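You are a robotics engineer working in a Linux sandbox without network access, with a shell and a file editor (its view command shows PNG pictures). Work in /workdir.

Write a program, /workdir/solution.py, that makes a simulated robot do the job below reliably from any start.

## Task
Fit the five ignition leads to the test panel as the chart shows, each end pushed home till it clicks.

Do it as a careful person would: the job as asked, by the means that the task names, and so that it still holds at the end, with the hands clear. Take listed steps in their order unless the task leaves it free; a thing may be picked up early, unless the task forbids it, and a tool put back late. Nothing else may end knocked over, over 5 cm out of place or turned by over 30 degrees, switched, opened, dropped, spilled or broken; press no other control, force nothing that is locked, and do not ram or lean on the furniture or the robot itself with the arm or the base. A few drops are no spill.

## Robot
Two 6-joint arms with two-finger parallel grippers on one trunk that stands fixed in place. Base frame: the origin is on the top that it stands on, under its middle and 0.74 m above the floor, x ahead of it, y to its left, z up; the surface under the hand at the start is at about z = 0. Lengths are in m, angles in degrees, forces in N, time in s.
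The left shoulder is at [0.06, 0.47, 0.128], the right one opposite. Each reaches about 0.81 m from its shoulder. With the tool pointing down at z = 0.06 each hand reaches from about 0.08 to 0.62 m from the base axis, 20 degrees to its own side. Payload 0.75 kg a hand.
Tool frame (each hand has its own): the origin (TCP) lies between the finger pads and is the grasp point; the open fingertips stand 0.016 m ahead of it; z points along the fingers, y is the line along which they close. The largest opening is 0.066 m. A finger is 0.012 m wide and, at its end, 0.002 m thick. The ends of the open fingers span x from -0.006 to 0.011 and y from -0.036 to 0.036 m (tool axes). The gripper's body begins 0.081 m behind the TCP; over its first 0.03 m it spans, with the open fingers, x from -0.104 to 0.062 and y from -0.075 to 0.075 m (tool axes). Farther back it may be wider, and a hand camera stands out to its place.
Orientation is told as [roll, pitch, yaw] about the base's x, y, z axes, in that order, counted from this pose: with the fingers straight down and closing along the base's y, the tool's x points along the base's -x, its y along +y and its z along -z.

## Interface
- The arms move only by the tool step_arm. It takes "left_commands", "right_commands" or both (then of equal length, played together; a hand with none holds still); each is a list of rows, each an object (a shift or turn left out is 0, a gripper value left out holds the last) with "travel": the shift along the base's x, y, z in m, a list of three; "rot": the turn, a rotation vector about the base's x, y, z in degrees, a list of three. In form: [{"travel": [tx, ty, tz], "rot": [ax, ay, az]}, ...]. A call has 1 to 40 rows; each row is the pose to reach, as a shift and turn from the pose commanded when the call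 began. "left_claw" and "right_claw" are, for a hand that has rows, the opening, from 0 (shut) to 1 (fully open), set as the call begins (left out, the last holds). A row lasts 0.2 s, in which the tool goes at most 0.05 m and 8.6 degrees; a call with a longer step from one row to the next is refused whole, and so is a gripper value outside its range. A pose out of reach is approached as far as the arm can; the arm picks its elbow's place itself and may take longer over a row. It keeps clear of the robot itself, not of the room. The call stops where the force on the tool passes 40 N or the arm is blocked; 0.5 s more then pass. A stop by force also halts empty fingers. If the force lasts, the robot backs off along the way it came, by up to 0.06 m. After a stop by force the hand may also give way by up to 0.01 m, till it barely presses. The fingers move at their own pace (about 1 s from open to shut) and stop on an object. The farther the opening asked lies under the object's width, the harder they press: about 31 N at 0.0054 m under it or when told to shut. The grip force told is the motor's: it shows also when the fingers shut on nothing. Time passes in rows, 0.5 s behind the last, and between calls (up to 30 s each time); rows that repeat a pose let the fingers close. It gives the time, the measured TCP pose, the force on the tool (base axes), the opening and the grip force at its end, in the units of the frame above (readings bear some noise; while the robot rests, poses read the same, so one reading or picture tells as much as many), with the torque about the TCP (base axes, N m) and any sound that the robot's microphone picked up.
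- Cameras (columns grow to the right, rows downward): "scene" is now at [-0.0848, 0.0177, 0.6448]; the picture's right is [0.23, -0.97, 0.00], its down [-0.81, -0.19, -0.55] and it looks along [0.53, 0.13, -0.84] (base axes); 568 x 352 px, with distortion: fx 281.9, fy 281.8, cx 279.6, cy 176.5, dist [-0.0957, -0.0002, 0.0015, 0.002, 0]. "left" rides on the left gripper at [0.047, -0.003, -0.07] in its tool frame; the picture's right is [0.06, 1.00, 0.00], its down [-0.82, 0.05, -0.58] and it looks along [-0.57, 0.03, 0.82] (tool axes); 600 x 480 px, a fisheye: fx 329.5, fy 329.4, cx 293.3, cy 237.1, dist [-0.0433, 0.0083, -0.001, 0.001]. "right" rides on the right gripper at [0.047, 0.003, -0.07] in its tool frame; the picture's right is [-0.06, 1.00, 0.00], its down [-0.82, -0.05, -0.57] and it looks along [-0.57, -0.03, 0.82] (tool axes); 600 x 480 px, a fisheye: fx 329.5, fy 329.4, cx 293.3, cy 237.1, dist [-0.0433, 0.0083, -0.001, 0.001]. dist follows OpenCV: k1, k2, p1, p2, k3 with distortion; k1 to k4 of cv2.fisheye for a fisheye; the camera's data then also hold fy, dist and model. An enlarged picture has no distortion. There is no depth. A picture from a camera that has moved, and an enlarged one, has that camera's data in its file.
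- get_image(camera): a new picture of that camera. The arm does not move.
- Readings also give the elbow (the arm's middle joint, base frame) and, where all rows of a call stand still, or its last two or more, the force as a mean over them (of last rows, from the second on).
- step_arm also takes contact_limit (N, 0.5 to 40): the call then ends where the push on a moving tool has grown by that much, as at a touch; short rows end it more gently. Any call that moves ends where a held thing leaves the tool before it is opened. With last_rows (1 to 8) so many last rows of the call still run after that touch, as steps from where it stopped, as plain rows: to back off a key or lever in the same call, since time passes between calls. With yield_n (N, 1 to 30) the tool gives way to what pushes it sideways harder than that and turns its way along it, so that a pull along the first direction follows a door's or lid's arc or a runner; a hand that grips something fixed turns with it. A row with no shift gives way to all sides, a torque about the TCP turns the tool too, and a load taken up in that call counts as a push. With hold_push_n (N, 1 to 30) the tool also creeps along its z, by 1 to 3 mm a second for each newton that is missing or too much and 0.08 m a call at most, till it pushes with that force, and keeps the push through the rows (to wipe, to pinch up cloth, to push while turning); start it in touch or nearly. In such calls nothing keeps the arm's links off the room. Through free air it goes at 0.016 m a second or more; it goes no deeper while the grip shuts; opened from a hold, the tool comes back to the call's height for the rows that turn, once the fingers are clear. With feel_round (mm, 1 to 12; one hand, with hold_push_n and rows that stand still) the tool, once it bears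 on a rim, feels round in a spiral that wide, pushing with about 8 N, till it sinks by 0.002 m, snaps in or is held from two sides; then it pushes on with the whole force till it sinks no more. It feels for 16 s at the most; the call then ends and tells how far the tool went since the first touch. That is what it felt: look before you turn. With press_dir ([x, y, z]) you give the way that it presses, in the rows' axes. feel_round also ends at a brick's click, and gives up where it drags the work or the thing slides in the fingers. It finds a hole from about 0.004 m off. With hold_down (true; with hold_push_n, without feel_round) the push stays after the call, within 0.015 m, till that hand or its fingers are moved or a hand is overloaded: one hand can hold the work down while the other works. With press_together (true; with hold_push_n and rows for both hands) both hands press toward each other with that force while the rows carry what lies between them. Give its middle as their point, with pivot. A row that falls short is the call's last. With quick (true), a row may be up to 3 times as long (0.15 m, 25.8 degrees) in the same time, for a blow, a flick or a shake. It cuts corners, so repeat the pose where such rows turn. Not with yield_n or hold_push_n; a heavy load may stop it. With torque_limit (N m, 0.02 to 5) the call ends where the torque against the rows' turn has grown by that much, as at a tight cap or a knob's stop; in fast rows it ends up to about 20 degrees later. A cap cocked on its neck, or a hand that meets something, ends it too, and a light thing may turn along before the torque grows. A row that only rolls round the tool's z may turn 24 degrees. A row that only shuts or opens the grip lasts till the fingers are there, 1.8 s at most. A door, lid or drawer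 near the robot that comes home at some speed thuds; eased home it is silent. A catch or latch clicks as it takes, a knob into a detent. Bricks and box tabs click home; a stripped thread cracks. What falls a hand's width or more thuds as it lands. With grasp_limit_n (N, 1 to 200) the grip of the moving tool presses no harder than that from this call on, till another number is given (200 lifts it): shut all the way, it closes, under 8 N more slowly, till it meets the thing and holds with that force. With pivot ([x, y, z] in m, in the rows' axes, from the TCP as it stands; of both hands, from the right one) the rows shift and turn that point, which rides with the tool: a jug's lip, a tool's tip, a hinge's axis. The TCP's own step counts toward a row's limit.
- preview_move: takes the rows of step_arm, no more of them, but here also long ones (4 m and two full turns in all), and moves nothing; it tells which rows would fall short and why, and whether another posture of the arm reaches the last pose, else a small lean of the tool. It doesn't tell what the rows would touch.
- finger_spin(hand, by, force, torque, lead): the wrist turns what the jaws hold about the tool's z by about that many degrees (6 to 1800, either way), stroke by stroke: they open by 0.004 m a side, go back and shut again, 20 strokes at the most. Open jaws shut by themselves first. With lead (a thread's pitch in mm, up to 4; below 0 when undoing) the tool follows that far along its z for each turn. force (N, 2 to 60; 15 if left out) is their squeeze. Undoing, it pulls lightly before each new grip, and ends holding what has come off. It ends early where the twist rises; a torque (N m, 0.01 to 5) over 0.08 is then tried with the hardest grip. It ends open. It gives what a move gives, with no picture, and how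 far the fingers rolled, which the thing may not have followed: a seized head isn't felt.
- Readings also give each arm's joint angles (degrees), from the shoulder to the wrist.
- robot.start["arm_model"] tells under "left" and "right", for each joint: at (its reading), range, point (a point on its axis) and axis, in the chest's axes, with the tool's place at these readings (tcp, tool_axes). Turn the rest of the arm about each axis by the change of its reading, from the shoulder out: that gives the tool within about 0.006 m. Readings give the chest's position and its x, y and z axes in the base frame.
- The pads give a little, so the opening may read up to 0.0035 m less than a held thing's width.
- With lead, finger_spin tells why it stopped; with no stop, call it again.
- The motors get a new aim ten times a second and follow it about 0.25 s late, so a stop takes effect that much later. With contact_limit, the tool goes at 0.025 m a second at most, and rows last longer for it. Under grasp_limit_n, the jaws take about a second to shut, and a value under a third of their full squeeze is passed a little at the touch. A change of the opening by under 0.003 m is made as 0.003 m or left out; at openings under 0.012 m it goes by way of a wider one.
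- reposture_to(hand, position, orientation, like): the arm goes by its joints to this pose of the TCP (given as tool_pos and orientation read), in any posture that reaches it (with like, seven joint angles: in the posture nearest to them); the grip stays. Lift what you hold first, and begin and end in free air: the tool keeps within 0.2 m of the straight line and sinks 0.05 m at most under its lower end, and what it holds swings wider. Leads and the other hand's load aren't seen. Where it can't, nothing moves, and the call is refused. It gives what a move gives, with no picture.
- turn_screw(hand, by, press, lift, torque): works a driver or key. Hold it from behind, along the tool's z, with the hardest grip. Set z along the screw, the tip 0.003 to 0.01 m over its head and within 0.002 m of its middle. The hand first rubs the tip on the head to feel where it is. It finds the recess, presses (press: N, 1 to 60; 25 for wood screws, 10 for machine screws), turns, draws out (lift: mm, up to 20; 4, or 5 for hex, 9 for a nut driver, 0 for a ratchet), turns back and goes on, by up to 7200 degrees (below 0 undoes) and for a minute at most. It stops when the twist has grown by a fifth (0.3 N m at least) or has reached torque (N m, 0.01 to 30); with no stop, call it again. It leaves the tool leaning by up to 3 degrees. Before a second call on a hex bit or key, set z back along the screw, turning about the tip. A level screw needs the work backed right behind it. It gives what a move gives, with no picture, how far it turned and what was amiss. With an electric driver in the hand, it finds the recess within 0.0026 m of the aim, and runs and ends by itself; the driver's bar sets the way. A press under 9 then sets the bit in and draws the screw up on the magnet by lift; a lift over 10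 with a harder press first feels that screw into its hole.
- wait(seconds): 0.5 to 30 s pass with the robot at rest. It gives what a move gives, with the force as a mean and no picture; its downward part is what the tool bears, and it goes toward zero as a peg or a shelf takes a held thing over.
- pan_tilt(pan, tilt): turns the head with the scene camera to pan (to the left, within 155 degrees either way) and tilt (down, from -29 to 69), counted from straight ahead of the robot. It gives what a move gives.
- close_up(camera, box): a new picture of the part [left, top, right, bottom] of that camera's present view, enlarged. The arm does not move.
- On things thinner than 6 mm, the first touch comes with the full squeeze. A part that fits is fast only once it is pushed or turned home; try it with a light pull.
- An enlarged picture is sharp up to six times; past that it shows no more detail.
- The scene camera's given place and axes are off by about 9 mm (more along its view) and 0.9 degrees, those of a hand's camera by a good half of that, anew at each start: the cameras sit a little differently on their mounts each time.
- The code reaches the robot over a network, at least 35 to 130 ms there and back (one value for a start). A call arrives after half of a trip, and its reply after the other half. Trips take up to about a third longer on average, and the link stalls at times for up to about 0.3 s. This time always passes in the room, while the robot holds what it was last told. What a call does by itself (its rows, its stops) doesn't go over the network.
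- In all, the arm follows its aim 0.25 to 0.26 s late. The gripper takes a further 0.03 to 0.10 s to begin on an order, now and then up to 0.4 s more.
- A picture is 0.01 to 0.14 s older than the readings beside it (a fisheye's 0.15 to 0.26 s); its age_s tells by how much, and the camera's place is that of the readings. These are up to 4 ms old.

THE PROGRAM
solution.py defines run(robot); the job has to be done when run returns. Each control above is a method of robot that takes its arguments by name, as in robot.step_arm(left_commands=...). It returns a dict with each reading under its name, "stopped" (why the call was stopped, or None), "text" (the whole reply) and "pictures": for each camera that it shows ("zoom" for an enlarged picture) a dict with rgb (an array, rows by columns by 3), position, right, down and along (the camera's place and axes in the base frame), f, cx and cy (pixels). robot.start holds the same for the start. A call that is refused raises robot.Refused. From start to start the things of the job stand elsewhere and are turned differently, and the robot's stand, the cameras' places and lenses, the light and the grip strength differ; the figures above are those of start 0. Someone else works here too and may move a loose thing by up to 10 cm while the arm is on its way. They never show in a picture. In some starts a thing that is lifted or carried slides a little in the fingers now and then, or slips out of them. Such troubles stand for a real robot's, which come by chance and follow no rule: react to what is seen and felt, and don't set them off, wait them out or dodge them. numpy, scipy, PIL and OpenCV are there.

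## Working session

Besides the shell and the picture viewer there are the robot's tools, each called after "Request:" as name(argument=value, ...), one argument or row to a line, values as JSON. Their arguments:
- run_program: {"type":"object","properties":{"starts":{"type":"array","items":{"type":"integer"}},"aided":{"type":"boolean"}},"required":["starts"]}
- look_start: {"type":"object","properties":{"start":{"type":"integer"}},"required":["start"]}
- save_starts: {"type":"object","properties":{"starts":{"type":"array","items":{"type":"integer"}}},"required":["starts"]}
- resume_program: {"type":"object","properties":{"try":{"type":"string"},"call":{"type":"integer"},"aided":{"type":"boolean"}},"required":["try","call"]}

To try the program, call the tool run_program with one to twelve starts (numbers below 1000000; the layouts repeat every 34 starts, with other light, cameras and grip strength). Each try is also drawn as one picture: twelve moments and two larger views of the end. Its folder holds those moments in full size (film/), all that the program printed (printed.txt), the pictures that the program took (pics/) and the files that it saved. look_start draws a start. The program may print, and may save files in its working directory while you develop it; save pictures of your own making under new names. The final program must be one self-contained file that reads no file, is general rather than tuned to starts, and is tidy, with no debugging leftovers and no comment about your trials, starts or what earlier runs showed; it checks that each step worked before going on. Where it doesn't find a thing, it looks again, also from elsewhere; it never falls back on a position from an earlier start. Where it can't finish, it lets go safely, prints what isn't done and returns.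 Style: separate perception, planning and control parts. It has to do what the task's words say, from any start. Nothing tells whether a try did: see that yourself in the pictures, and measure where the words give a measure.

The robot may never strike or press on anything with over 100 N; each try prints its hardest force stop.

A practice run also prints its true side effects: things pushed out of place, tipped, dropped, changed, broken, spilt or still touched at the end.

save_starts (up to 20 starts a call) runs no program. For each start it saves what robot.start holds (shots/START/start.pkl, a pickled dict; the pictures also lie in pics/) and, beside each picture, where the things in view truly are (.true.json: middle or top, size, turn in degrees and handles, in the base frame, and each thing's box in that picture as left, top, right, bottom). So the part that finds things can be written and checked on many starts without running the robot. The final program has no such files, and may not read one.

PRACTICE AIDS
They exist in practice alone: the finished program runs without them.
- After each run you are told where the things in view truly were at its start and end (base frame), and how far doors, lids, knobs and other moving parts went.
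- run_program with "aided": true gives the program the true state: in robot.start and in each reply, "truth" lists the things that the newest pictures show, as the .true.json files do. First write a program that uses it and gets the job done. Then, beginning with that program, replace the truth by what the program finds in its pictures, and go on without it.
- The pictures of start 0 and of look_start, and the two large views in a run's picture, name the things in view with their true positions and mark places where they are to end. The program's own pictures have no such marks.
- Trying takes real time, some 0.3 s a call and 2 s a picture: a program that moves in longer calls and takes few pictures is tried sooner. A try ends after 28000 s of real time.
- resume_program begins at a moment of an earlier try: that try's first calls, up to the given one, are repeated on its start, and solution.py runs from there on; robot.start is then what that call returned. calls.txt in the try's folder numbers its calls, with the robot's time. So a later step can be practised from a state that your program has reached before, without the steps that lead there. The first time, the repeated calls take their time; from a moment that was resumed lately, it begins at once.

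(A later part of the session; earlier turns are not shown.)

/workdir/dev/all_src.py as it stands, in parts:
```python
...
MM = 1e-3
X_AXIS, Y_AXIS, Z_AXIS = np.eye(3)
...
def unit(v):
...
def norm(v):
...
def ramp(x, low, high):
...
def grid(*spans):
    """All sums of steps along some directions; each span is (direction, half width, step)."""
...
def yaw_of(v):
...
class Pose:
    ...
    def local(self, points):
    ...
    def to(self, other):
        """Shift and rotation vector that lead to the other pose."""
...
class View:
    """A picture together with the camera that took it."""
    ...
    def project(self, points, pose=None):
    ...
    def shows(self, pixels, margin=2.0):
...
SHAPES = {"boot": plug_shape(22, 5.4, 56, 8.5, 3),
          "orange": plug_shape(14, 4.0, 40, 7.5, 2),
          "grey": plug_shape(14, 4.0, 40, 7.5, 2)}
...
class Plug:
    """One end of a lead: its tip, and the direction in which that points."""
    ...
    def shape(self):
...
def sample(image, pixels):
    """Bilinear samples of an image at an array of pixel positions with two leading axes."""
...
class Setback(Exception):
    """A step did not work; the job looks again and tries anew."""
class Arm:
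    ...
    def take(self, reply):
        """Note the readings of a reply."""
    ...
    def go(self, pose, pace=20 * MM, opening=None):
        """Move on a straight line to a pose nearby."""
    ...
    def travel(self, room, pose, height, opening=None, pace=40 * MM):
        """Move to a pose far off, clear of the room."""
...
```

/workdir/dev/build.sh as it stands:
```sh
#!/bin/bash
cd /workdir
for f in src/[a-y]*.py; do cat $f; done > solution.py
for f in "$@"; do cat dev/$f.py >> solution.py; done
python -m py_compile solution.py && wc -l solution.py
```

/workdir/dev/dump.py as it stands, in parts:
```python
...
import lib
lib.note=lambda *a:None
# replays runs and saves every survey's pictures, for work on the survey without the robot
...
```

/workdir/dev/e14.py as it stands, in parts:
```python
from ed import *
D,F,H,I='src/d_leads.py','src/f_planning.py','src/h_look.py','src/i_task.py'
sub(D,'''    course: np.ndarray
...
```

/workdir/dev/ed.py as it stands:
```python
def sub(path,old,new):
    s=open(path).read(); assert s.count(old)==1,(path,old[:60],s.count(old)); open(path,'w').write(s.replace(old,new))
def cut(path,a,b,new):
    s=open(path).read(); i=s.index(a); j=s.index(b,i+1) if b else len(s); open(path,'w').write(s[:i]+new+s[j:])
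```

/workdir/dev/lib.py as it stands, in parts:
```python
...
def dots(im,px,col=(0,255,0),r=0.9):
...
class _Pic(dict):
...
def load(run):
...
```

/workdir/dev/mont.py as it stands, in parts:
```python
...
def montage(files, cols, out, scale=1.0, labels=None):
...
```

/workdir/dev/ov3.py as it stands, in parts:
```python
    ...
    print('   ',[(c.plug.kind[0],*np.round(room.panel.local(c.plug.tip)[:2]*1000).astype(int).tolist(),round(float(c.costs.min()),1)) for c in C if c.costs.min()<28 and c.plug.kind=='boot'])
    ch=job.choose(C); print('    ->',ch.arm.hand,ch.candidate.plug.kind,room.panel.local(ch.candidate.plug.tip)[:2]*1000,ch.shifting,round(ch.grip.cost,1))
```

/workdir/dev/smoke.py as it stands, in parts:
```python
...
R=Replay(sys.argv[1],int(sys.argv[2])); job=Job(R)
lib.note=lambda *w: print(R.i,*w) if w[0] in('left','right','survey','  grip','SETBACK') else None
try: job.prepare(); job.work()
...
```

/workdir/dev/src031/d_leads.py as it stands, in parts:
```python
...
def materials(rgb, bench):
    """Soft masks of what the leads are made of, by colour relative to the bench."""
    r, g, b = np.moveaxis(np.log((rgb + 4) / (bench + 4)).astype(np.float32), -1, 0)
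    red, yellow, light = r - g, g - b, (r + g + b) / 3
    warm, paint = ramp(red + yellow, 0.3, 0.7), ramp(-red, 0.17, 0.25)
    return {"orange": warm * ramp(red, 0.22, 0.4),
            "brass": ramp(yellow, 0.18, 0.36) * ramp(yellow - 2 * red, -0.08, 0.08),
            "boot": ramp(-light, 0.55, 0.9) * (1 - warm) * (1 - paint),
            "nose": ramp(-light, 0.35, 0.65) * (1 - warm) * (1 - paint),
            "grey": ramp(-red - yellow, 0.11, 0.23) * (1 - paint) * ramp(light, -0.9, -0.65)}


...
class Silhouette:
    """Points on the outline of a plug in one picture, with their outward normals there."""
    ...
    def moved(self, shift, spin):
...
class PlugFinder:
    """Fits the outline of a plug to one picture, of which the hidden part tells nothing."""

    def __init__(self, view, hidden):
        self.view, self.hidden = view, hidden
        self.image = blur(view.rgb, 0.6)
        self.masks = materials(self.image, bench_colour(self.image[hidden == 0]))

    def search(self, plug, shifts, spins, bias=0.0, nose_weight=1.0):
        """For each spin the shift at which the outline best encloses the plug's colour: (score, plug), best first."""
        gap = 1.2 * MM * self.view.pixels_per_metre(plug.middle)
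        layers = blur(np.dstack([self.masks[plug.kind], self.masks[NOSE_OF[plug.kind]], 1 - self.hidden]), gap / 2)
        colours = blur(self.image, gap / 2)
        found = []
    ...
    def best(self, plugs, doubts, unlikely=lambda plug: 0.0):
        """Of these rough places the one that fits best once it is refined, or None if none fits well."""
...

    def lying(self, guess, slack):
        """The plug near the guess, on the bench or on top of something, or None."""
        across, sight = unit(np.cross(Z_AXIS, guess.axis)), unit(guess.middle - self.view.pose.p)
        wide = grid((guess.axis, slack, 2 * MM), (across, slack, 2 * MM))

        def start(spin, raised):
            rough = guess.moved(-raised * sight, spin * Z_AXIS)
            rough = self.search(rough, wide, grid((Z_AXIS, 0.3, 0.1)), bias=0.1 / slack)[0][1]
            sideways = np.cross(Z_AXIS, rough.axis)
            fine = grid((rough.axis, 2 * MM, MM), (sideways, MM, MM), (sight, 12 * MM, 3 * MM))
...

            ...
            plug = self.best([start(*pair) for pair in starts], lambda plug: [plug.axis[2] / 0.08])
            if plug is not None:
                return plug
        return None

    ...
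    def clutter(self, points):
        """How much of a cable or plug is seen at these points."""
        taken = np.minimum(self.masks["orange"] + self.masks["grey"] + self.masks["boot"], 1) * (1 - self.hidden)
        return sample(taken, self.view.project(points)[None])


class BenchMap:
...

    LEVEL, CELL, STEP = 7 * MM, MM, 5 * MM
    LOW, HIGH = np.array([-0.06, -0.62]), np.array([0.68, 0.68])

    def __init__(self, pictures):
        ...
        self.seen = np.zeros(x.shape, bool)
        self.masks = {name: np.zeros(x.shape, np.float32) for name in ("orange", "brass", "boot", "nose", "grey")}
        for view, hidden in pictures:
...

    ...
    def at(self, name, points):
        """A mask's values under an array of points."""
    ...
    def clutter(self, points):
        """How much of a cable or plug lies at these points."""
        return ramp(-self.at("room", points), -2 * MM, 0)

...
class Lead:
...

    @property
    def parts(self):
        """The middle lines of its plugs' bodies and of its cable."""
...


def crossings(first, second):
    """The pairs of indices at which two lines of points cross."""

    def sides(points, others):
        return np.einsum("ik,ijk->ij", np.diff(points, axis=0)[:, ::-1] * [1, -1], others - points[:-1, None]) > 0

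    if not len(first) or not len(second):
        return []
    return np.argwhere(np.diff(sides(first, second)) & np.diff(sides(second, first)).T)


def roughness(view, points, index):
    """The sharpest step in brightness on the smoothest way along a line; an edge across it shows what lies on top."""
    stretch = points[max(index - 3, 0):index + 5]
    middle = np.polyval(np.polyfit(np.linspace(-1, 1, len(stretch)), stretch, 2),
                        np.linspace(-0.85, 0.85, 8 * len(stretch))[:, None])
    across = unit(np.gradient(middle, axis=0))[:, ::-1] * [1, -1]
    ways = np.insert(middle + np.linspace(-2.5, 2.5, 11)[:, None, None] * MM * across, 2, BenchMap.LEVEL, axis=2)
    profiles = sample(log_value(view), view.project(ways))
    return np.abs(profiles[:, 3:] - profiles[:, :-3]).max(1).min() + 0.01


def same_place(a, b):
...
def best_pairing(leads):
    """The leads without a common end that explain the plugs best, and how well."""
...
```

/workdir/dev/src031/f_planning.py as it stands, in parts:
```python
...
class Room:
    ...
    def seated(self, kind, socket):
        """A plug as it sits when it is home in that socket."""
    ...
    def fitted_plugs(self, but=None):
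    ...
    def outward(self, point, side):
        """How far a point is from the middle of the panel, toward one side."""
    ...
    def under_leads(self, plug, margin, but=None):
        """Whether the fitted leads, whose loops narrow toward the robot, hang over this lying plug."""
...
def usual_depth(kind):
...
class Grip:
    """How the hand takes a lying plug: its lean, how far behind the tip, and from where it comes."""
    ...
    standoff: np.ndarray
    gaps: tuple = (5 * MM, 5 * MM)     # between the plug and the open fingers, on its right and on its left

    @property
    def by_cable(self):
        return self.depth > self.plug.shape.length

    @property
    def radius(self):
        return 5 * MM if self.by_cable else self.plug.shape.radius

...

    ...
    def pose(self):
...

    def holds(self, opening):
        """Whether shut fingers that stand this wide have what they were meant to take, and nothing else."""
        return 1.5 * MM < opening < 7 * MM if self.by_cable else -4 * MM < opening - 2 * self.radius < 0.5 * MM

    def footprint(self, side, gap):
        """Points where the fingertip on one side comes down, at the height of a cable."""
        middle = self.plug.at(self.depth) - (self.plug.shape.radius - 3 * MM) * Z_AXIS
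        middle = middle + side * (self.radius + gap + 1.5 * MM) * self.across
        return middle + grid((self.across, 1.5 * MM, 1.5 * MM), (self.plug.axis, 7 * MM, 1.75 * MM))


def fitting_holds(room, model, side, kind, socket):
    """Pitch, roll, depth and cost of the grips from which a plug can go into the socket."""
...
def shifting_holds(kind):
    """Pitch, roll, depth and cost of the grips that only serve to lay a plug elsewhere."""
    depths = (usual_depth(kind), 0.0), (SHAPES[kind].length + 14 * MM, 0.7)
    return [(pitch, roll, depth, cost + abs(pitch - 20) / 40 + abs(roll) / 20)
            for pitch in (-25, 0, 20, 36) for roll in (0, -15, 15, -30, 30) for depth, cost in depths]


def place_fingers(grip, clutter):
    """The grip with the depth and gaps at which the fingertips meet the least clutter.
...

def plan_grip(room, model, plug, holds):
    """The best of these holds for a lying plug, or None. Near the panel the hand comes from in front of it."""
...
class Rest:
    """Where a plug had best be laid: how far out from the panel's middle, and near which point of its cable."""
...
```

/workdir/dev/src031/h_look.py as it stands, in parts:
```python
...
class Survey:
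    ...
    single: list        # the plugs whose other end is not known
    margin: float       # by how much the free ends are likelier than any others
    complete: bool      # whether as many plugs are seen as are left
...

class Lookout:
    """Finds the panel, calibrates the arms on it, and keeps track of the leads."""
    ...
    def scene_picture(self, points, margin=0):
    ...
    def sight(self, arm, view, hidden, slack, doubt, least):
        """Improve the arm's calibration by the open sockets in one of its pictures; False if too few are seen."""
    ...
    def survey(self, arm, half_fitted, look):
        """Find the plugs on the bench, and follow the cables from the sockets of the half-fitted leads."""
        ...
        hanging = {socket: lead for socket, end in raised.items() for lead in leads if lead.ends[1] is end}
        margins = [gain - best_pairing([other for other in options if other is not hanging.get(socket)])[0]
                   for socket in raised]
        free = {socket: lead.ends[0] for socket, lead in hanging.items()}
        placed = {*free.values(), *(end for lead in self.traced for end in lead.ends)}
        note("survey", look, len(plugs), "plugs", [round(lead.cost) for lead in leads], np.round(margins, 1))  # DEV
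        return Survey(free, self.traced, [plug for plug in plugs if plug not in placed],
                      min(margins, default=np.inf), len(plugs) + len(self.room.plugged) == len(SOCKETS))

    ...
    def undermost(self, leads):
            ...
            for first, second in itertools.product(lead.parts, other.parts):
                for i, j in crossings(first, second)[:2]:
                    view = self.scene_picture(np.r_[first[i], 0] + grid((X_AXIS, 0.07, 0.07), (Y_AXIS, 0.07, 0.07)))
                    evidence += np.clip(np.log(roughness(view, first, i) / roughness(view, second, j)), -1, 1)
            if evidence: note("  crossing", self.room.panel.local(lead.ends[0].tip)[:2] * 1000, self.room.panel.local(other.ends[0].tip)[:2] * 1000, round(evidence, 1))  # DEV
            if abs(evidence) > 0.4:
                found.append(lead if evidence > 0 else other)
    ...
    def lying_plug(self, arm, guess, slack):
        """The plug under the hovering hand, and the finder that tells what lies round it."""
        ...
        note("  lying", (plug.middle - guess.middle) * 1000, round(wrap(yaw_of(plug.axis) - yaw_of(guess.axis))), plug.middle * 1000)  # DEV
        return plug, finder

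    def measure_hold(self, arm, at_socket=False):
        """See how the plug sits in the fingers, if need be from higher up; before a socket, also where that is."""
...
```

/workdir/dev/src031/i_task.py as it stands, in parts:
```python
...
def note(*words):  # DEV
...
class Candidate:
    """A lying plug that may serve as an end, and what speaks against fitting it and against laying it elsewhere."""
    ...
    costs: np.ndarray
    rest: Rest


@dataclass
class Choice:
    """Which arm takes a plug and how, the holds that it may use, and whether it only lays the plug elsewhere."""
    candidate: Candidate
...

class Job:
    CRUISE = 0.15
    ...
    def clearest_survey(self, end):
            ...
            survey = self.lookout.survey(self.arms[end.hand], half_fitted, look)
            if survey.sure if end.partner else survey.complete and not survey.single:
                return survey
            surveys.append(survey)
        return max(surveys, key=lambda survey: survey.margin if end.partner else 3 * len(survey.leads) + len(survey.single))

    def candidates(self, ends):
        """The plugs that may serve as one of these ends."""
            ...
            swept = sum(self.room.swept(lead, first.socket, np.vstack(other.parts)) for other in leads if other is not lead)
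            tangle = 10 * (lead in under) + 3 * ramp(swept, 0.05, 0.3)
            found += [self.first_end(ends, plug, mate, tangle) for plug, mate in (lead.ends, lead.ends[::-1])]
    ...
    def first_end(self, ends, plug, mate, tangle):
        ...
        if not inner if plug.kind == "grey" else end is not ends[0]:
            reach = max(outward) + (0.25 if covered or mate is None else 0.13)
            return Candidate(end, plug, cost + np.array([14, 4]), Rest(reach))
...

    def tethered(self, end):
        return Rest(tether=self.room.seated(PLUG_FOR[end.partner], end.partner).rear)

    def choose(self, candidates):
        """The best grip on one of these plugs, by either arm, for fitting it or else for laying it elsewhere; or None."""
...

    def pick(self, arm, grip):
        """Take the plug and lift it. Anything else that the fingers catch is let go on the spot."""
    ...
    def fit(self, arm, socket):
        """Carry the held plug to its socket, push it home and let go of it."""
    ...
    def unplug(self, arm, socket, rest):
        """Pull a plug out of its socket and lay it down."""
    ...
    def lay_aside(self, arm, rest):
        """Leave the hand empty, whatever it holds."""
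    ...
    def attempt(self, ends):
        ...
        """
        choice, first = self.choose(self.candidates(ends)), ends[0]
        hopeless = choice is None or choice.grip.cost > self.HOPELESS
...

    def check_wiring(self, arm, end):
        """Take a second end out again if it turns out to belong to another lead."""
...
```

```bash
cd /workdir; sed -i 's/^lib.note=lambda \*a:None/lib.note=lib.print=lambda *a:None/' dev/dump.py; cat > dev/e15.py <<'EOF'
from ed import *
D,F,H,I='src/d_leads.py','src/f_planning.py','src/h_look.py','src/i_task.py'
cut(D,'def crossings','def roughness','''def crossings(first, second):
    """The pairs of indices at which two lines of points cross, and do not merely run side by side."""

    def sides(points, others):
        return np.einsum("ik,ijk->ij", np.diff(points, axis=0)[:, ::-1] * [1, -1], others - points[:-1, None]) > 0

    def way(points, index):
        return unit(np.diff(stretch_of(points, index)[[0, -1]], axis=0)[0])

    if not len(first) or not len(second):
        return []
    pairs = np.argwhere(np.diff(sides(first, second)) & np.diff(sides(second, first)).T)
    return [(i, j) for i, j in pairs if abs(way(first, i) @ way(second, j)) < 0.92]


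def stretch_of(points, index):
    return points[max(index - 3, 0):index + 5]


''')
sub(D,'    stretch = points[max(index - 3, 0):index + 5]\n','    stretch = stretch_of(points, index)\n')
sub(D,'''of which the hidden part tells nothing."""

''','''of which the hidden part tells nothing."""

    BLUR = 1.5 * MM

''')
sub(D,'LEVEL, CELL, STEP = 7 * MM, MM, 5 * MM','LEVEL, CELL, STEP, BLUR = 7 * MM, MM, 5 * MM, 4.5 * MM')
sub(D,'''        return ramp(-self.at("room", points), -2 * MM, 0)''','''        return ramp(-self.at("room", points), -MM, 0)''')
sub(D,'''    def lying(self, guess, slack):''','''    def lying(self, guess, slack):''')
cut(D,'        def start(spin, raised):','            if plug is not None:','''        def start(spin, raised=0.0, tilt=0.0):
            rough = guess.moved(-raised * sight, spin * Z_AXIS + tilt * across)
            rough = self.search(rough, wide, grid((Z_AXIS, 0.3, 0.1)), bias=0.1 / slack)[0][1]
            sideways = np.cross(Z_AXIS, rough.axis)
            fine = grid((rough.axis, 2 * MM, MM), (sideways, MM, MM), (sight, 12 * MM, 3 * MM))
            return self.search(rough, fine, grid((Z_AXIS, 0.05, 0.05), (sideways, 0.15, 0.15)))[0][1]

        likely = [(0, 0), (np.pi, 0), (0, 18 * MM), (0, 36 * MM)]
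        tilted = [(0, 8 * MM, tilt) for tilt in (0.25, -0.25, 0.5, -0.5)]
        turned = [(spin, 0) for spin in np.radians([36, -36, 72, -72, 108, -108, 144, -144])]
        for starts, slope in ((likely, 0.08), (tilted, 0.3), (turned, 0.08)):
            plug = self.best([start(*values) for values in starts], lambda plug: [plug.axis[2] / slope])
''')

cut(F,'''    gaps: tuple = (5 * MM''','''    @property
    def opening''','''    gaps: tuple = (5 * MM, 5 * MM)     # between the plug and the open fingers, on its right and on its left
    crowding: float = 0.0              # from 0 to 1, how likely the fingers are to catch something else too

    @property
    def radius(self):
        return float(np.interp(self.depth, *self.plug.shape.profile.T))

''')
cut(F,'    def holds(self, opening):','def fitting_holds','''    def holds(self, opening):
        """Whether shut fingers that stand this wide have what they were meant to take."""
        return -4 * MM < opening - 2 * self.radius < 0.5 * MM

    def sweep(self, side, near, far):
        """Rows of points beside the plug, between two distances from it, that a fingertip passes over."""
        middle = self.plug.at(self.depth) - (self.plug.shape.radius - 3 * MM) * Z_AXIS
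        rows = middle + side * (self.radius + np.arange(near, far, MM))[:, None] * self.across
        return rows[:, None] + grid((self.plug.axis, 7 * MM, 1.75 * MM))


''')
sub(F,'''    depths = (usual_depth(kind), 0.0), (SHAPES[kind].length + 14 * MM, 0.7)
''','''    shape = SHAPES[kind]
    depths = [(usual_depth(kind), 0.0), (shape.nose + 6 * MM, 0.5),
              (shape.length + 12 * MM, 0.7), (shape.length + 28 * MM, 1.2)]
''')
sub(F,'''    return [(pitch, roll, depth, cost + abs(pitch - 20) / 40 + abs(roll) / 20)
            for pitch in (-25, 0, 20, 36) for roll in (0, -15, 15, -30, 30) for depth, cost in depths]
''','''    return [[(pitch, roll, depth, cost + abs(pitch - 20) / 40 + abs(roll) / 20)
             for pitch in (-25, 0, 20, 36) for roll in (0, -15, 15, -30, 30)] for depth, cost in depths]
''')
sub(F,'''    """Pitch, roll, depth and cost of the grips that only serve to lay a plug elsewhere."""''','''    """For some places on a plug and its cable, the grips there that only serve to lay it elsewhere."""''')
cut(F,'def place_fingers','def plan_grip','''def place_fingers(grip, sight):
    """The grip with the depth and gaps at which the shutting fingers meet the least of what the sight shows.

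    Where something lies close beside the plug, the finger leaves no gap and wedges in between the two.
    """
    stray = 0.12 * max(grip.depth - grip.plug.shape.length, 0)     # by which a cable may leave the plug's line

    def best_gap(option, side):
        gaps = []
        for gap, weight in ((5 * MM, 1), (3.5 * MM, 1), (0, 0.6)):
            points = option.sweep(side, stray + sight.BLUR, stray + max(gap + 3 * MM, sight.BLUR + MM))
            share = weight * sight.clutter(points).mean(1).max()
            gaps.append((share + 20 * (5 * MM - gap), share, stray + gap))
        return min(gaps)

    options = []
    for shift in (0, -3 * MM, 3 * MM):
        option = replace(grip, depth=grip.depth + shift)
        costs, shares, gaps = zip(*(best_gap(option, side) for side in (-1, 1)))
        options.append((sum(costs) + 20 * abs(shift), replace(option, gaps=gaps, crowding=np.tanh(2.5 * sum(shares)))))
    return min(options, key=lambda option: option[0])[1]


''')
sub(D,'return sample(taken, self.view.project(points)[None])','return sample(taken, self.view.project(points))')

cut(H,'    margin: float       #','class Lookout','''    margins: dict       # by how much each free end is likelier than any other plug
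    complete: bool      # whether as many plugs are seen as are left

    def doubtful(self, socket):
        return self.margins[socket] < (2.5 if self.complete else 5)

    def sure(self, socket):
        return self.margins[socket] > (6 if self.complete else 14)


''')
sub(H,'''        margins = [gain - best_pairing([other for other in options if other is not hanging.get(socket)])[0]
                   for socket in raised]''','''        margins = {socket: gain - best_pairing([other for other in options if other is not hanging.get(socket)])[0]
                   for socket in raised}''')
sub(H,'np.round(margins, 1))','np.round(list(margins.values()), 1))')
sub(H,'min(margins, default=np.inf), len(plugs)','margins, len(plugs)')

sub(I,'''    rest: Rest

''','''    rest: Rest
    sure: bool = True

''')
cut(I,'    """Which arm takes a plug and how','class Job','''    """Which arm takes a plug and how, whether it only lays the plug elsewhere, and what speaks against that."""
    candidate: Candidate
    arm: Arm
    grip: Grip
    shifting: bool
    cost: float


''')
sub(I,'if survey.sure if end.partner','if survey.sure(end.partner) if end.partner')
sub(I,'''        return max(surveys, key=lambda survey: survey.margin if end.partner else 3 * len(survey.leads) + len(survey.single))
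''','''        if end.partner:
            return max(surveys, key=lambda survey: survey.margins[end.partner])
        return max(surveys, key=lambda survey: 3 * len(survey.leads) + len(survey.single))
''')
cut(I,'            reach = max(outward)','    def tethered','''            reach = max(outward) + 0.25 if covered or mate is None else min(max(outward) + 0.13, 0.42)
            return Candidate(end, plug, cost + np.array([14, 4]), Rest(reach))
        socket = room.outward(room.seated(end.kind, end.socket).tip, side)
        cramped = covered or mate is not None and outward[1] < socket + 30 * MM
        costs = [8, 9] if cramped else [0, 6] if inner else [4.8, 9]
        return Candidate(end, plug, cost + np.array(costs), Rest(tether=mate and mate.rear))

    def second_end(self, end, survey):
        plug = survey.free[end.partner]
        cost = self.HOPELESS * (survey.doubtful(end.partner) or self.room.under_leads(plug, 10 * MM, but=end.partner))
        return Candidate(end, plug, cost + np.array([0, 5]), self.tethered(end), survey.sure(end.partner))

''')
cut(I,'    def choose','    def pick(self','''    def choose(self, candidates, arms, sight, caution):
        """The best grip on one of these plugs, for fitting it or else for laying it elsewhere; or None.

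        Caution is the cost of a grip that, as far as the sight shows, would catch another lead as well.
        """
        options = [(candidate.costs[shifting] + shifting * len(self.missed) + 3 * (arm.hand != candidate.end.hand)
                    + sum(same_place(candidate.plug, plug) * (2 + 2 * (way == (arm, shifting))) for plug, way in self.missed),
                    candidate, arm, shifting) for candidate in candidates for arm in arms for shifting in (0, 1)]
        choices = []
        for handicap, candidate, arm, shifting in sorted(options, key=lambda option: option[0]):
            if any(choice.cost < handicap for choice in choices):
                break
            kind, socket = candidate.plug.kind, candidate.end.socket
            for holds in shifting_holds(kind) if shifting else [fitting_holds(self.room, arm.model, arm.side, kind, socket)]:
                grip = plan_grip(self.room, arm.model, candidate.plug, holds)
                if grip is not None:
                    grip = place_fingers(grip, sight)
                    choices.append(Choice(candidate, arm, grip, shifting, handicap + grip.cost + caution * grip.crowding))
        return min(choices, key=lambda choice: choice.cost, default=None)

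    # ---- handling

    def approach(self, choice):
        """Hover over the plug, and choose anew by what is seen from there, until the hand is where the grip begins."""
        arm = choice.arm
        arm.travel(self.room, choice.grip.hover, self.CRUISE, opening=38 * MM)
        for slack in (24 * MM, 6 * MM, 6 * MM):
            plug, finder = self.lookout.lying_plug(arm, choice.grip.plug, slack)
            choice = self.choose([replace(choice.candidate, plug=plug)], [arm], finder, caution=12)
            if choice is None:
                raise Setback("the plug cannot be gripped where it lies")
            miss = arm.pose.to(choice.grip.hover)
            if norm(miss[:2]) < 10 * MM and abs(miss[2]) < 15 * MM and norm(miss[3:]) < 0.15:
                break
            arm.go(choice.grip.hover)
        note("  grip", choice.grip.pitch, choice.grip.roll, choice.grip.depth, np.array(choice.grip.gaps) * 1000, round(choice.grip.crowding, 2), round(choice.cost, 2), "SHIFT" * choice.shifting)  # DEV
        return choice

''')
cut(I,'        choice, first = self.choose(','    def check_wiring','''        choice, first = self.choose(self.candidates(ends), self.arms.values(), self.lookout.bench, caution=3), ends[0]
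        hopeless = choice is None or choice.cost > self.HOPELESS
        if hopeless and first.partner and self.restarts[first.partner] < self.RESTARTS:
            return self.unplug(self.arms[first.hand], first.partner, Rest(outward=0.38))
        if choice is None:
            raise Setback("no plug for it is seen that can be gripped")
        arm, candidate = choice.arm, choice.candidate
        note(arm.hand, candidate.plug.kind, candidate.end.socket, self.room.panel.local(candidate.plug.tip) * 1000, round(yaw_of(candidate.plug.axis)), "SHIFT" * choice.shifting, round(choice.cost, 1))  # DEV
        try:
            choice = self.approach(choice)
            self.pick(arm, choice.grip)
            if not choice.shifting:
                self.lookout.measure_hold(arm)
                self.fit(arm, candidate.end.socket)
        finally:
            if candidate.end.socket in self.room.plugged:
                self.missed = []
            else:
                self.missed.append((candidate.plug, (arm, choice.shifting)))
                self.lay_aside(arm, candidate.rest)
        if not self.missed and not candidate.sure:
            self.check_wiring(arm, first)

''')
EOF
python dev/e15.py; cat > dev/hv.py <<'EOF'
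from svlib import *
def hovers(pat='031'):
    for f in sorted(glob.glob(f'/workdir/dev/sv/hover_{pat}*.pkl')):
        for h in pickle.load(open(f,'rb')):
            v=View(lib._Pic(h['pic']),Pose(*h['pose']))
            yield f"{f.split('start')[1][:-4]}:{h['call']}",PlugFinder(v,cv2.imdecode(h['hidden'],0)),Plug(*h['guess']),h['slack'],h['plug'] and Plug(*h['plug'])
if __name__=='__main__':
    ims=[];lab=[];n=0
    for name,F,guess,slack,plug in hovers(sys.argv[1]):
        new=plug is None
        if new:
            print(name); plug=F.lying(guess,slack)
            if plug is None: continue
        n+=1
        G=[place_fingers(Grip(plug,20,0,h[0][2],0,np.zeros(3)),F) for h in shifting_holds(plug.kind)]
        if G[0].crowding>0.1 or new or G[2].crowding>0.5:
            im=F.view.rgb[:,:,::-1].copy()
            for g in G:
                for side,gap in zip((-1,1),g.gaps): dots(im,F.view.project(g.sweep(side,gap,gap+MM/2)),(0,int(255*(1-g.crowding)),int(255*g.crowding)),2.5)
            ims.append(cv2.resize(im[:500,100:500],None,fx=0.5,fy=0.5,interpolation=cv2.INTER_AREA)); lab.append(name+' '+''.join(str(min(int(g.crowding*10),9)) for g in G))
    print(n,len(ims)); montage(ims[:36],9,'/workdir/view/m1.png',1.0,lab[:36])
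EOF
cd dev; python hv.py 031
```

```text
58:132
    rating 0.55 0.49
    rating 0.74 0.92
58:140
    rating 0.57 0.49
    rating 0.75 0.92
58:400
    rating 0.21 0.39
    rating 0.42 0.75
62:1204
    rating 0.69 0.58
    rating 0.65 0.9
62:1227
    rating 0.68 0.54
    rating 0.62 0.63
88:299
    rating 0.47 0.44
    rating 0.54 0.49
    rating 0.3 0.38
88:311
    rating 0.44 0.47
    rating 0.52 0.43
    rating 0.29 0.34
178 113
```

View /workdir/view/m1.png

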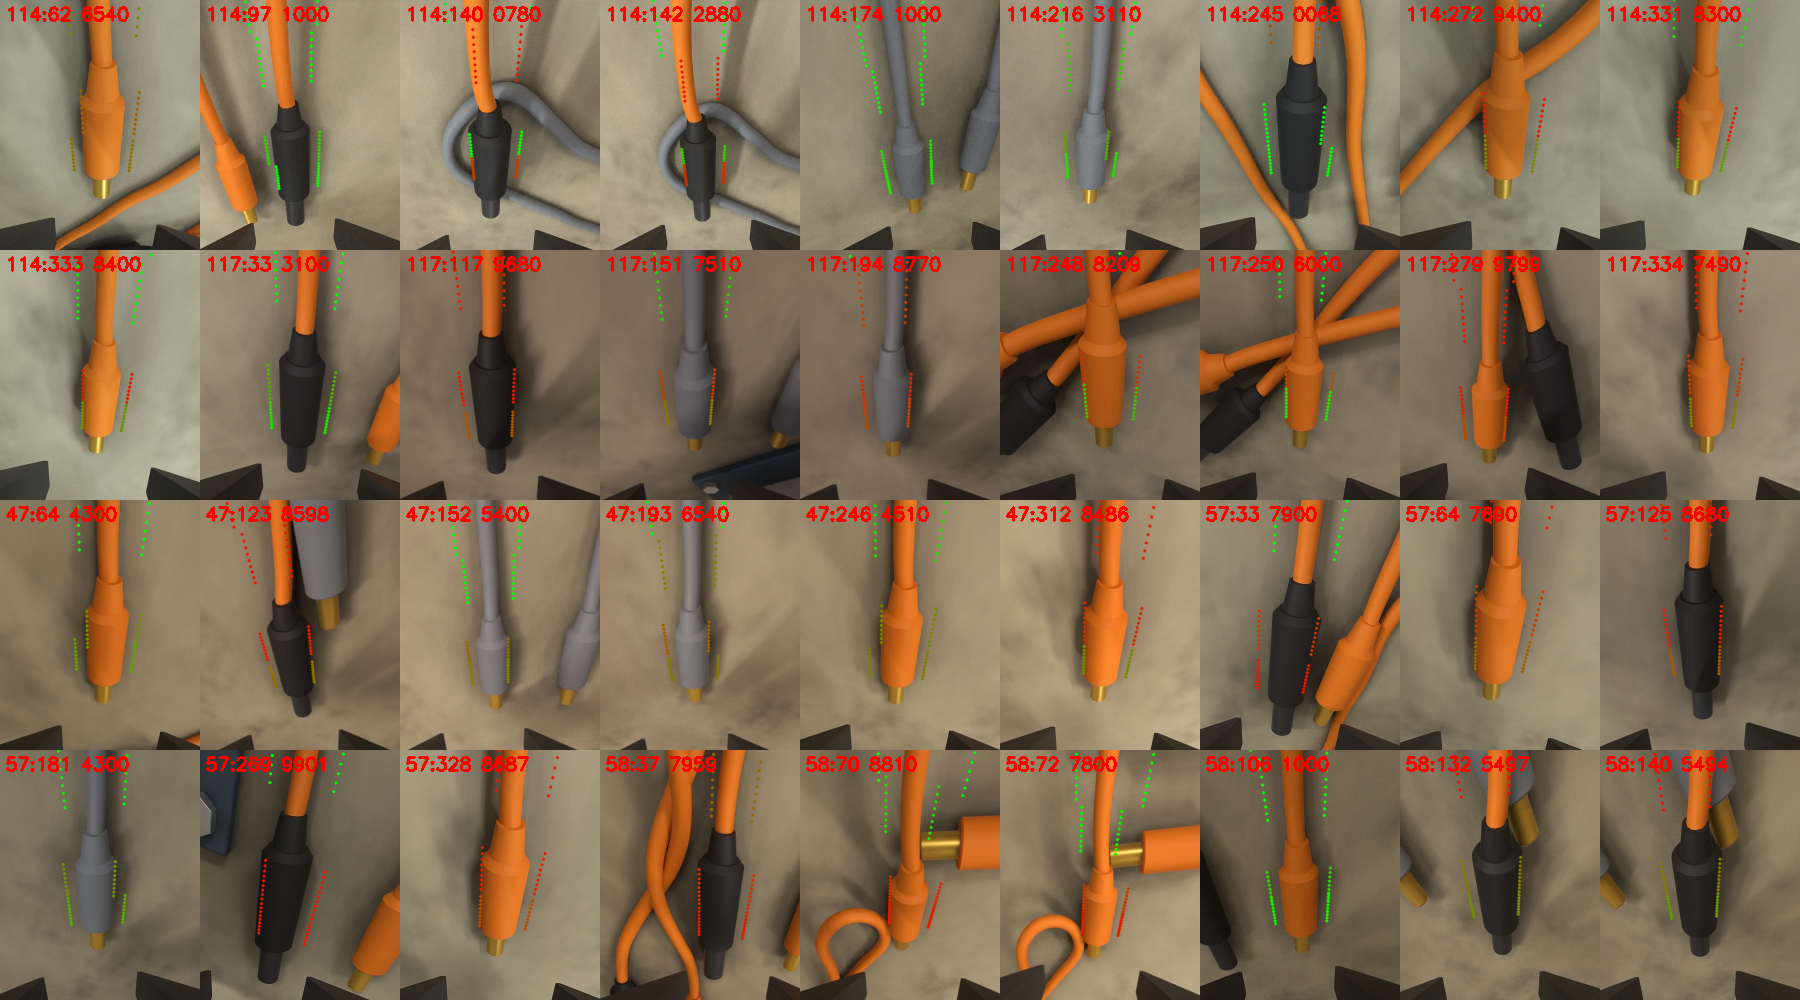

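```bash
cd /workdir; cat > dev/e16.py <<'EOF'
from ed import *
D,F,H,I='src/d_leads.py','src/f_planning.py','src/h_look.py','src/i_task.py'
sub(D,'''    warm, paint = ramp(red + yellow, 0.3, 0.7), ramp(-red, 0.17, 0.25)
    return {"orange": warm * ramp(red, 0.22, 0.4),
''','''    warm, paint = ramp(red + yellow, 0.3, 0.7), ramp(-red, 0.17, 0.25)
    return {"orange": warm * ramp(red, 0.22, 0.4),
            "any": ramp(red + yellow, 0.6, 0.9) + ramp(-red - yellow, 0.17, 0.25),
''')
sub(D,'''        taken = np.minimum(self.masks["orange"] + self.masks["grey"] + self.masks["boot"], 1) * (1 - self.hidden)
        return sample(taken, self.view.project(points))''','''        taken = cv2.erode(self.masks["any"] * (1 - self.hidden), np.ones((7, 7), np.uint8))
        return sample(taken, self.view.project(points))''')
sub(H,'''        if plug is None:
            raise Setback("the plug is no longer''','''        if plug is None or any(norm(plug.middle - fitted.middle) < 14 * MM for fitted in self.room.fitted_plugs()):
            raise Setback("the plug is no longer''')
EOF
python dev/e16.py; cd dev; sed -i 's/^from svlib import \*/from svlib import *\nlib.note=lambda *a:None/; s/print(name); plug/plug/' hv.py; python hv.py 031
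```

```text
178 31
```

View /workdir/view/m1.png

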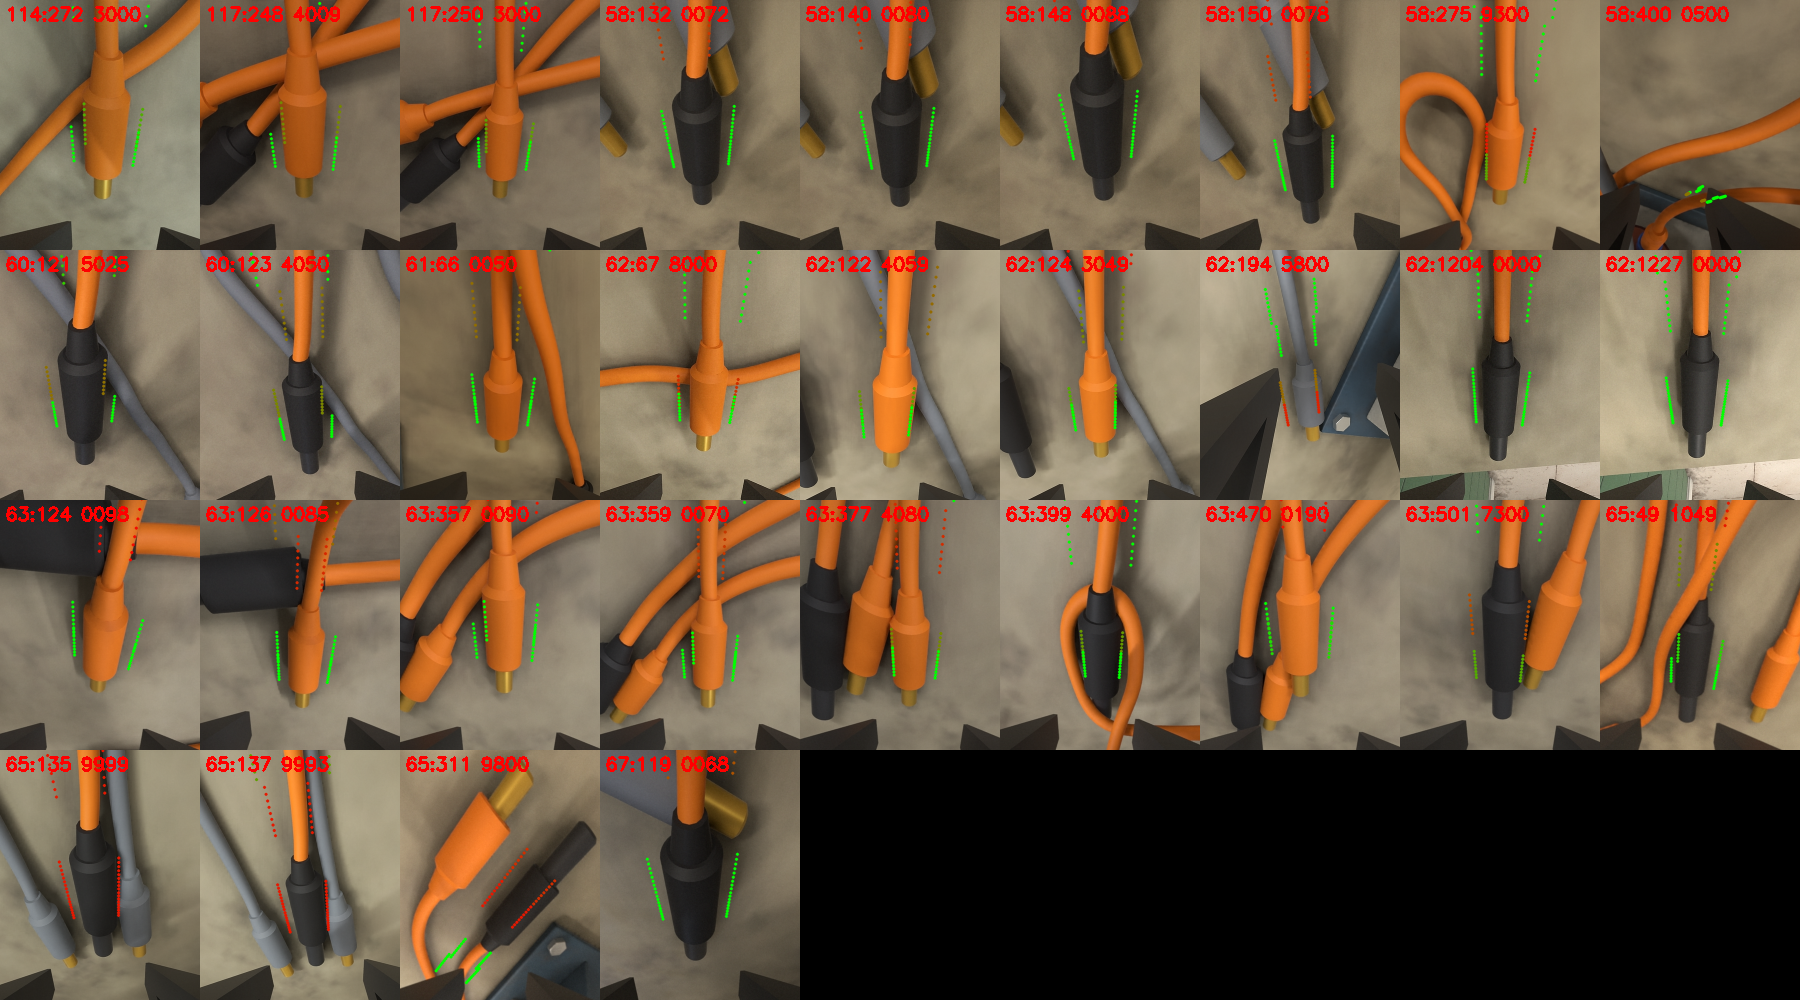

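```bash
cd /workdir; cat > dev/e17.py <<'EOF'
from ed import *
D,F,H,I='src/d_leads.py','src/f_planning.py','src/h_look.py','src/i_task.py'
sub(F,'''        for gap, weight in ((5 * MM, 1), (3.5 * MM, 1), (0, 0.6)):''','''        for gap in (5 * MM, 3.5 * MM, 0):''')
sub(F,'share = weight * sight','share = sight')
sub(F,'np.tanh(2.5 * sum(shares))','np.tanh(3 * sum(shares))')
sub(H,'''        return plug, finder
''','''        finder.hidden |= Silhouette(finder.view, plug, finder.hidden).mask
        return plug, finder
''')
EOF
python dev/e17.py; dev/build.sh logproxy; python dev/names.py | head -2; (python dev/smoke.py 031_start62 130 | cut -c1-150 > /tmp/a.txt &  python dev/smoke.py 031_start63 36 | cut -c1-150; wait); cat /tmp/a.txt; cd dev; python ov3.py | grep -E "^[0-9]|->" | paste - -
```

```text
2317 solution.py
undefined set()
unused []
6 left mount [-4.77  3.09  4.91]
18 right mount [-2.72  0.55  0.48]
6 left mount [  4.99  -2.14 -11.96]
19 right mount [ 1.53 -3.31  7.64]
2	Traceback (most recent call last):
  File "/workdir/dev/smoke.py", line 6, in <module>
    try: job.prepare(); job.work()
                        ~~~~~~~~^^
  File "/workdir/dev/all_src.py", line 2261, in work
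    self.attempt(leads[0])
    ~~~~~~~~~~~~^^^^^^^^^^
  File "/workdir/dev/all_src.py", line 2206, in attempt
    choice, first = self.choose(self.candidates(ends), self.arms.values(), self.lookout.bench, caution=3), ends[0]
                                ~~~~~~~~~~~~~~~^^^^^^
  File "/workdir/dev/all_src.py", line 1976, in candidates
    first, survey = ends[0], self.clearest_survey(ends[0])
                             ~~~~~~~~~~~~~~~~~~~~^^^^^^^^^
  File "/workdir/dev/all_src.py", line 1966, in clearest_survey
    survey = self.lookout.survey(self.arms[end.hand], half_fitted, look)
  File "/workdir/dev/all_src.py", line 1818, in survey
    self.bench = BenchMap(self.bench_pictures(arm, look))
                 ~~~~~~~~^^^^^^^^^^^^^^^^^^^^^^^^^^^^^^^^
  File "/workdir/dev/all_src.py", line 810, in __init__
    self.masks[name][fresh] = mask
    ~~~~~~~~~~^^^^^^
KeyError: 'any'
Traceback (most recent call last):
  File "/workdir/dev/smoke.py", line 6, in <module>
    try: job.prepare(); job.work()
                        ~~~~~~~~^^
  File "/workdir/dev/all_src.py", line 2261, in work
    self.attempt(leads[0])
    ~~~~~~~~~~~~^^^^^^^^^^
  File "/workdir/dev/all_src.py", line 2206, in attempt
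    choice, first = self.choose(self.candidates(ends), self.arms.values(), self.lookout.bench, caution=3), ends[0]
                                ~~~~~~~~~~~~~~~^^^^^^
  File "/workdir/dev/all_src.py", line 1976, in candidates
    first, survey = ends[0], self.clearest_survey(ends[0])
                             ~~~~~~~~~~~~~~~~~~~~^^^^^^^^^
  File "/workdir/dev/all_src.py", line 1966, in clearest_survey
    survey = self.lookout.survey(self.arms[end.hand], half_fitted, look)
  File "/workdir/dev/all_src.py", line 1818, in survey
    self.bench = BenchMap(self.bench_pictures(arm, look))
                 ~~~~~~~~^^^^^^^^^^^^^^^^^^^^^^^^^^^^^^^^
  File "/workdir/dev/all_src.py", line 810, in __init__
    self.masks[name][fresh] = mask
    ~~~~~~~~~~^^^^^^
KeyError: 'any'
Traceback (most recent call last):
  File "/workdir/dev/ov3.py", line 11, in <module>
    C=job.candidates(job.leads_to_fit()[0])
  File "/workdir/dev/all_src.py", line 1976, in candidates
    first, survey = ends[0], self.clearest_survey(ends[0])
                             ~~~~~~~~~~~~~~~~~~~~^^^^^^^^^
  File "/workdir/dev/all_src.py", line 1966, in clearest_survey
    survey = self.lookout.survey(self.arms[end.hand], half_fitted, look)
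  File "/workdir/dev/all_src.py", line 1818, in survey
    self.bench = BenchMap(self.bench_pictures(arm, look))
                 ~~~~~~~~^^^^^^^^^^^^^^^^^^^^^^^^^^^^^^^^
  File "/workdir/dev/all_src.py", line 810, in __init__
    self.masks[name][fresh] = mask
    ~~~~~~~~~~^^^^^^
KeyError: 'any'
```

```bash
cd /workdir; python - <<'EOF'
import sys; sys.path.insert(0,'dev')
from ed import *
sub('src/d_leads.py','for name in ("orange", "brass", "boot", "nose", "grey")}','for name in materials(np.ones(3), np.ones(3))}')
sub('dev/ov3.py','job.choose(C)','job.choose(C,job.arms.values(),L.bench,3)'); sub('dev/ov3.py','ch.grip.cost','ch.cost')
EOF
dev/build.sh logproxy; (python dev/smoke.py 031_start62 130 2>&1| cut -c1-150 |tail -12 > /tmp/a.txt &  python dev/smoke.py 031_start63 36 2>&1| cut -c1-150 | tail -4; wait); cat /tmp/a.txt; cd dev; python ov3.py 2>&1| grep -E "^[0-9]|->|Error" | paste - -
```

```text
2317 solution.py
33 left boot 2 [ 75.56 409.2    8.5 ] 13  11.8
DIVERGED at 34 close_up step_arm
DIVERGED at 36 close_up step_arm

6 left mount [  4.99  -2.14 -11.96]
19 right mount [ 1.53 -3.31  7.64]
32 survey 0 10 plugs [5, 4, 3, 3, 16] []
34 left boot 2 [155.3  402.34   8.5 ] 28  11.6
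DIVERGED at 35 close_up step_arm
DIVERGED at 37 close_up step_arm

2	    -> left boot [118.82 383.89] 0 11.5
5	    -> left boot [-61.41 211.37] 0 1.3
12	    -> left boot [167.1  305.21] 0 9.0
13	    -> left boot [ 28.71 362.01] 0 12.4
18	    -> left boot [ -7.49 203.18] 0 1.1
20	    -> left boot [  0.13 234.18] 0 1.4
24	    -> left boot [158.7  381.29] 0 10.2
26	    -> left boot [150.53 369.41] 0 11.9
27	    -> left orange [ 95.53 307.41] 1 15.5
28	    -> left boot [155.44 403.18] 0 11.6
29	    -> left boot [ 76.12 409.41] 0 11.8
31	    -> left boot [ 79.35 362.45] 0 11.9
```

```bash
cd /workdir; cat > dev/e18.py <<'EOF'
from ed import *
D,F,H,I='src/d_leads.py','src/f_planning.py','src/h_look.py','src/i_task.py'
sub(D,'"""The pairs of indices at which two lines of points cross, and do not merely run side by side."""','"""Where two lines of points cross: the index on each, and the sine of the angle between them."""')
sub(D,'''    return [(i, j) for i, j in pairs if abs(way(first, i) @ way(second, j)) < 0.92]''','''    return [(i, j, abs(np.linalg.det([way(first, i), way(second, j)]))) for i, j in pairs]''')
cut(H,'                for i, j in crossings(first, second)[:2]:','            if evidence: note','''                for i, j, sine in crossings(first, second):
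                    view = self.scene_picture(np.r_[first[i], 0] + grid((X_AXIS, 0.07, 0.07), (Y_AXIS, 0.07, 0.07)))
                    ratio = roughness(view, first, i) / roughness(view, second, j)
                    evidence += ramp(sine, 0.15, 0.7) * np.clip(np.log(ratio), -1, 1)
                    note("    cross", round(sine, 2), round(np.log(ratio), 1))  # DEV
''')
sub(H,'if abs(evidence) > 0.4:','if abs(evidence) > 0.2:')
sub(I,'3 * ramp(swept, 0.05, 0.3)','5 * np.sqrt(swept)')
EOF
python dev/e18.py; cd dev;  python ov3.py 2>&1| grep -v survey | tr -d '\n' | sed 's/  */ /g; s/\([0-9]\.[0-9]\)\([0-9][0-9]\?\) \(cross\|\[(\)/\1\n\2 \3/g' | sed 's/crossing[^c]*\] \(-\?[0-9.]*\)/=\1/g' | cut -c1-330; cd ..; sed -i "s/'survey',/'survey','    cross',/" dev/smoke.py; python dev/smoke.py 031_start63 36 2>&1| cut -c1-150 | tail -7
```

```text
2 cross 0.97 2.1 cross 0.29 0.6 =0 11.8
5 cross 0.88 3.3 cross 0.92 2.0 =0 1.3
12 cross 0.38 0.9 =0 9.0
13 cross 0.65 1.4 cross 0.61 1.3 =0 13.6
18 cross 0.51 1.1 cross 0.63 -1.9 =0 1.1
20 cross 1.0 3.4 cross 1.0 2.1 =0 1.4
24 cross 0.55 1.8 cross 0.48 -0.0 =0 10.7
26 cross 0.84 -1.8 =0 13.2
27 cross 0.63 0.7 =0.6 cross 0.73 -0.2 cross 0.86 1.7 cross 1.0 -2.2 cross 1.0 -2.3 =0 12.0
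28 cross 0.85 1.2 cross 0.98 1.6 =0 12.0
29 cross 0.12 1.5 cross 0.01 1.1 cross 0.56 1.3 cross 0.69 1.7 cross 0.71 0.2 =0 13.8
31 [('b', 77, 292, 9.9), ('b', 79, 362, 8.3), ('b', 99, 507, 12.9)] -> left boot [ 79.35 362.45] 0 11.9
18 right mount [-2.72  0.55  0.48]
31 survey 0 10 plugs [2, 2, 2, 2, 5] []
32     cross 0.26 0.1
33     cross 0.64 1.5
34     cross 0.43 -0.9
34 left boot 2 [ 75.56 409.2    8.5 ] 13  13.7
```

```bash
cd /workdir/dev;  python ov3.py 2>&1| grep -vE "survey|cross" | paste - - - | sed 's/  */ /g' | cut -c1-160
```

```text
2	 [('b', -27, 243, 19.5), ('b', 119, 384, 11.8)]	 -> left boot [118.82 383.89] 0 11.8
5	 [('b', -61, 211, 1.3), ('b', 67, 481, 22.5), ('b', 119, 391, 12.7)]	 -> left boot [-61.41 211.37] 0 1.3
12	 [('b', 62, 362, 22.1), ('b', 167, 305, 8.0), ('b', -48, 349, 12.0)]	 -> left boot [167.1 305.21] 0 9.0
13	 [('b', 98, 440, 14.0), ('b', 42, 264, 20.3), ('b', 29, 362, 12.7)]	 -> left boot [ 28.71 362.01] 0 13.6
18	 [('b', -7, 203, 1.1), ('b', 172, 421, 13.3), ('b', 164, 312, 21.3)]	 -> left boot [ -7.49 203.18] 0 1.1
20	 [('b', 65, 456, 22.4), ('b', 0, 234, 1.4), ('b', 121, 338, 12.9)]	 -> left boot [ 0.13 234.18] 0 1.4
24	 [('b', -110, 244, 19.2), ('b', 159, 381, 10.7), ('b', 63, 382, 12.3)]	 -> left boot [158.7 381.29] 0 10.7
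26	 [('b', -27, 281, 10.9), ('b', 67, 305, 20.4), ('b', 151, 369, 13.0)]	 -> left boot [150.53 369.41] 0 13.2
27	 [('b', 166, 501, 24.9), ('b', 97, 387, 11.8), ('b', 80, 260, 21.5)]	 -> left boot [ 96.72 387.29] 0 12.0
28	 [('b', 48, 268, 20.7), ('b', 21, 524, 13.5), ('b', 155, 403, 12.0)]	 -> left boot [155.44 403.18] 0 12.0
29	 [('b', 31, 275, 20.6), ('b', 76, 409, 13.8), ('b', -83, 362, 11.3)]	 -> left boot [ 76.12 409.41] 0 13.8
31	 [('b', 77, 292, 9.9), ('b', 79, 362, 8.3), ('b', 99, 507, 12.9)]	 -> left boot [ 79.35 362.45] 0 11.9
```

```bash
cd /workdir; sed -i 's/self.lookout.bench, caution=3)/self.lookout.bench, caution=1.5)/' src/i_task.py; sed -i 's/L.bench,3)/L.bench,1.5)/' dev/ov3.py; dev/build.sh logproxy; cp -r src dev/src032; python dev/smoke.py 031_start67 70 2>&1| cut -c1-150 | tail -7
```

```text
2319 solution.py
33     cross 0.56 -0.7
33 left boot 2 [106.85 302.19   8.5 ] -10  8.8
35   grip 26 -10 0.044 [5. 5.] 0.0 8.86 
60 survey 0 9 plugs [3, 3, 2, 0, 12] [31.2]
60 left orange blue [-71.53 311.36   7.5 ] 47  0.0
62   grip 26 0 0.031 [5. 5.] 0.0 0.0 
```

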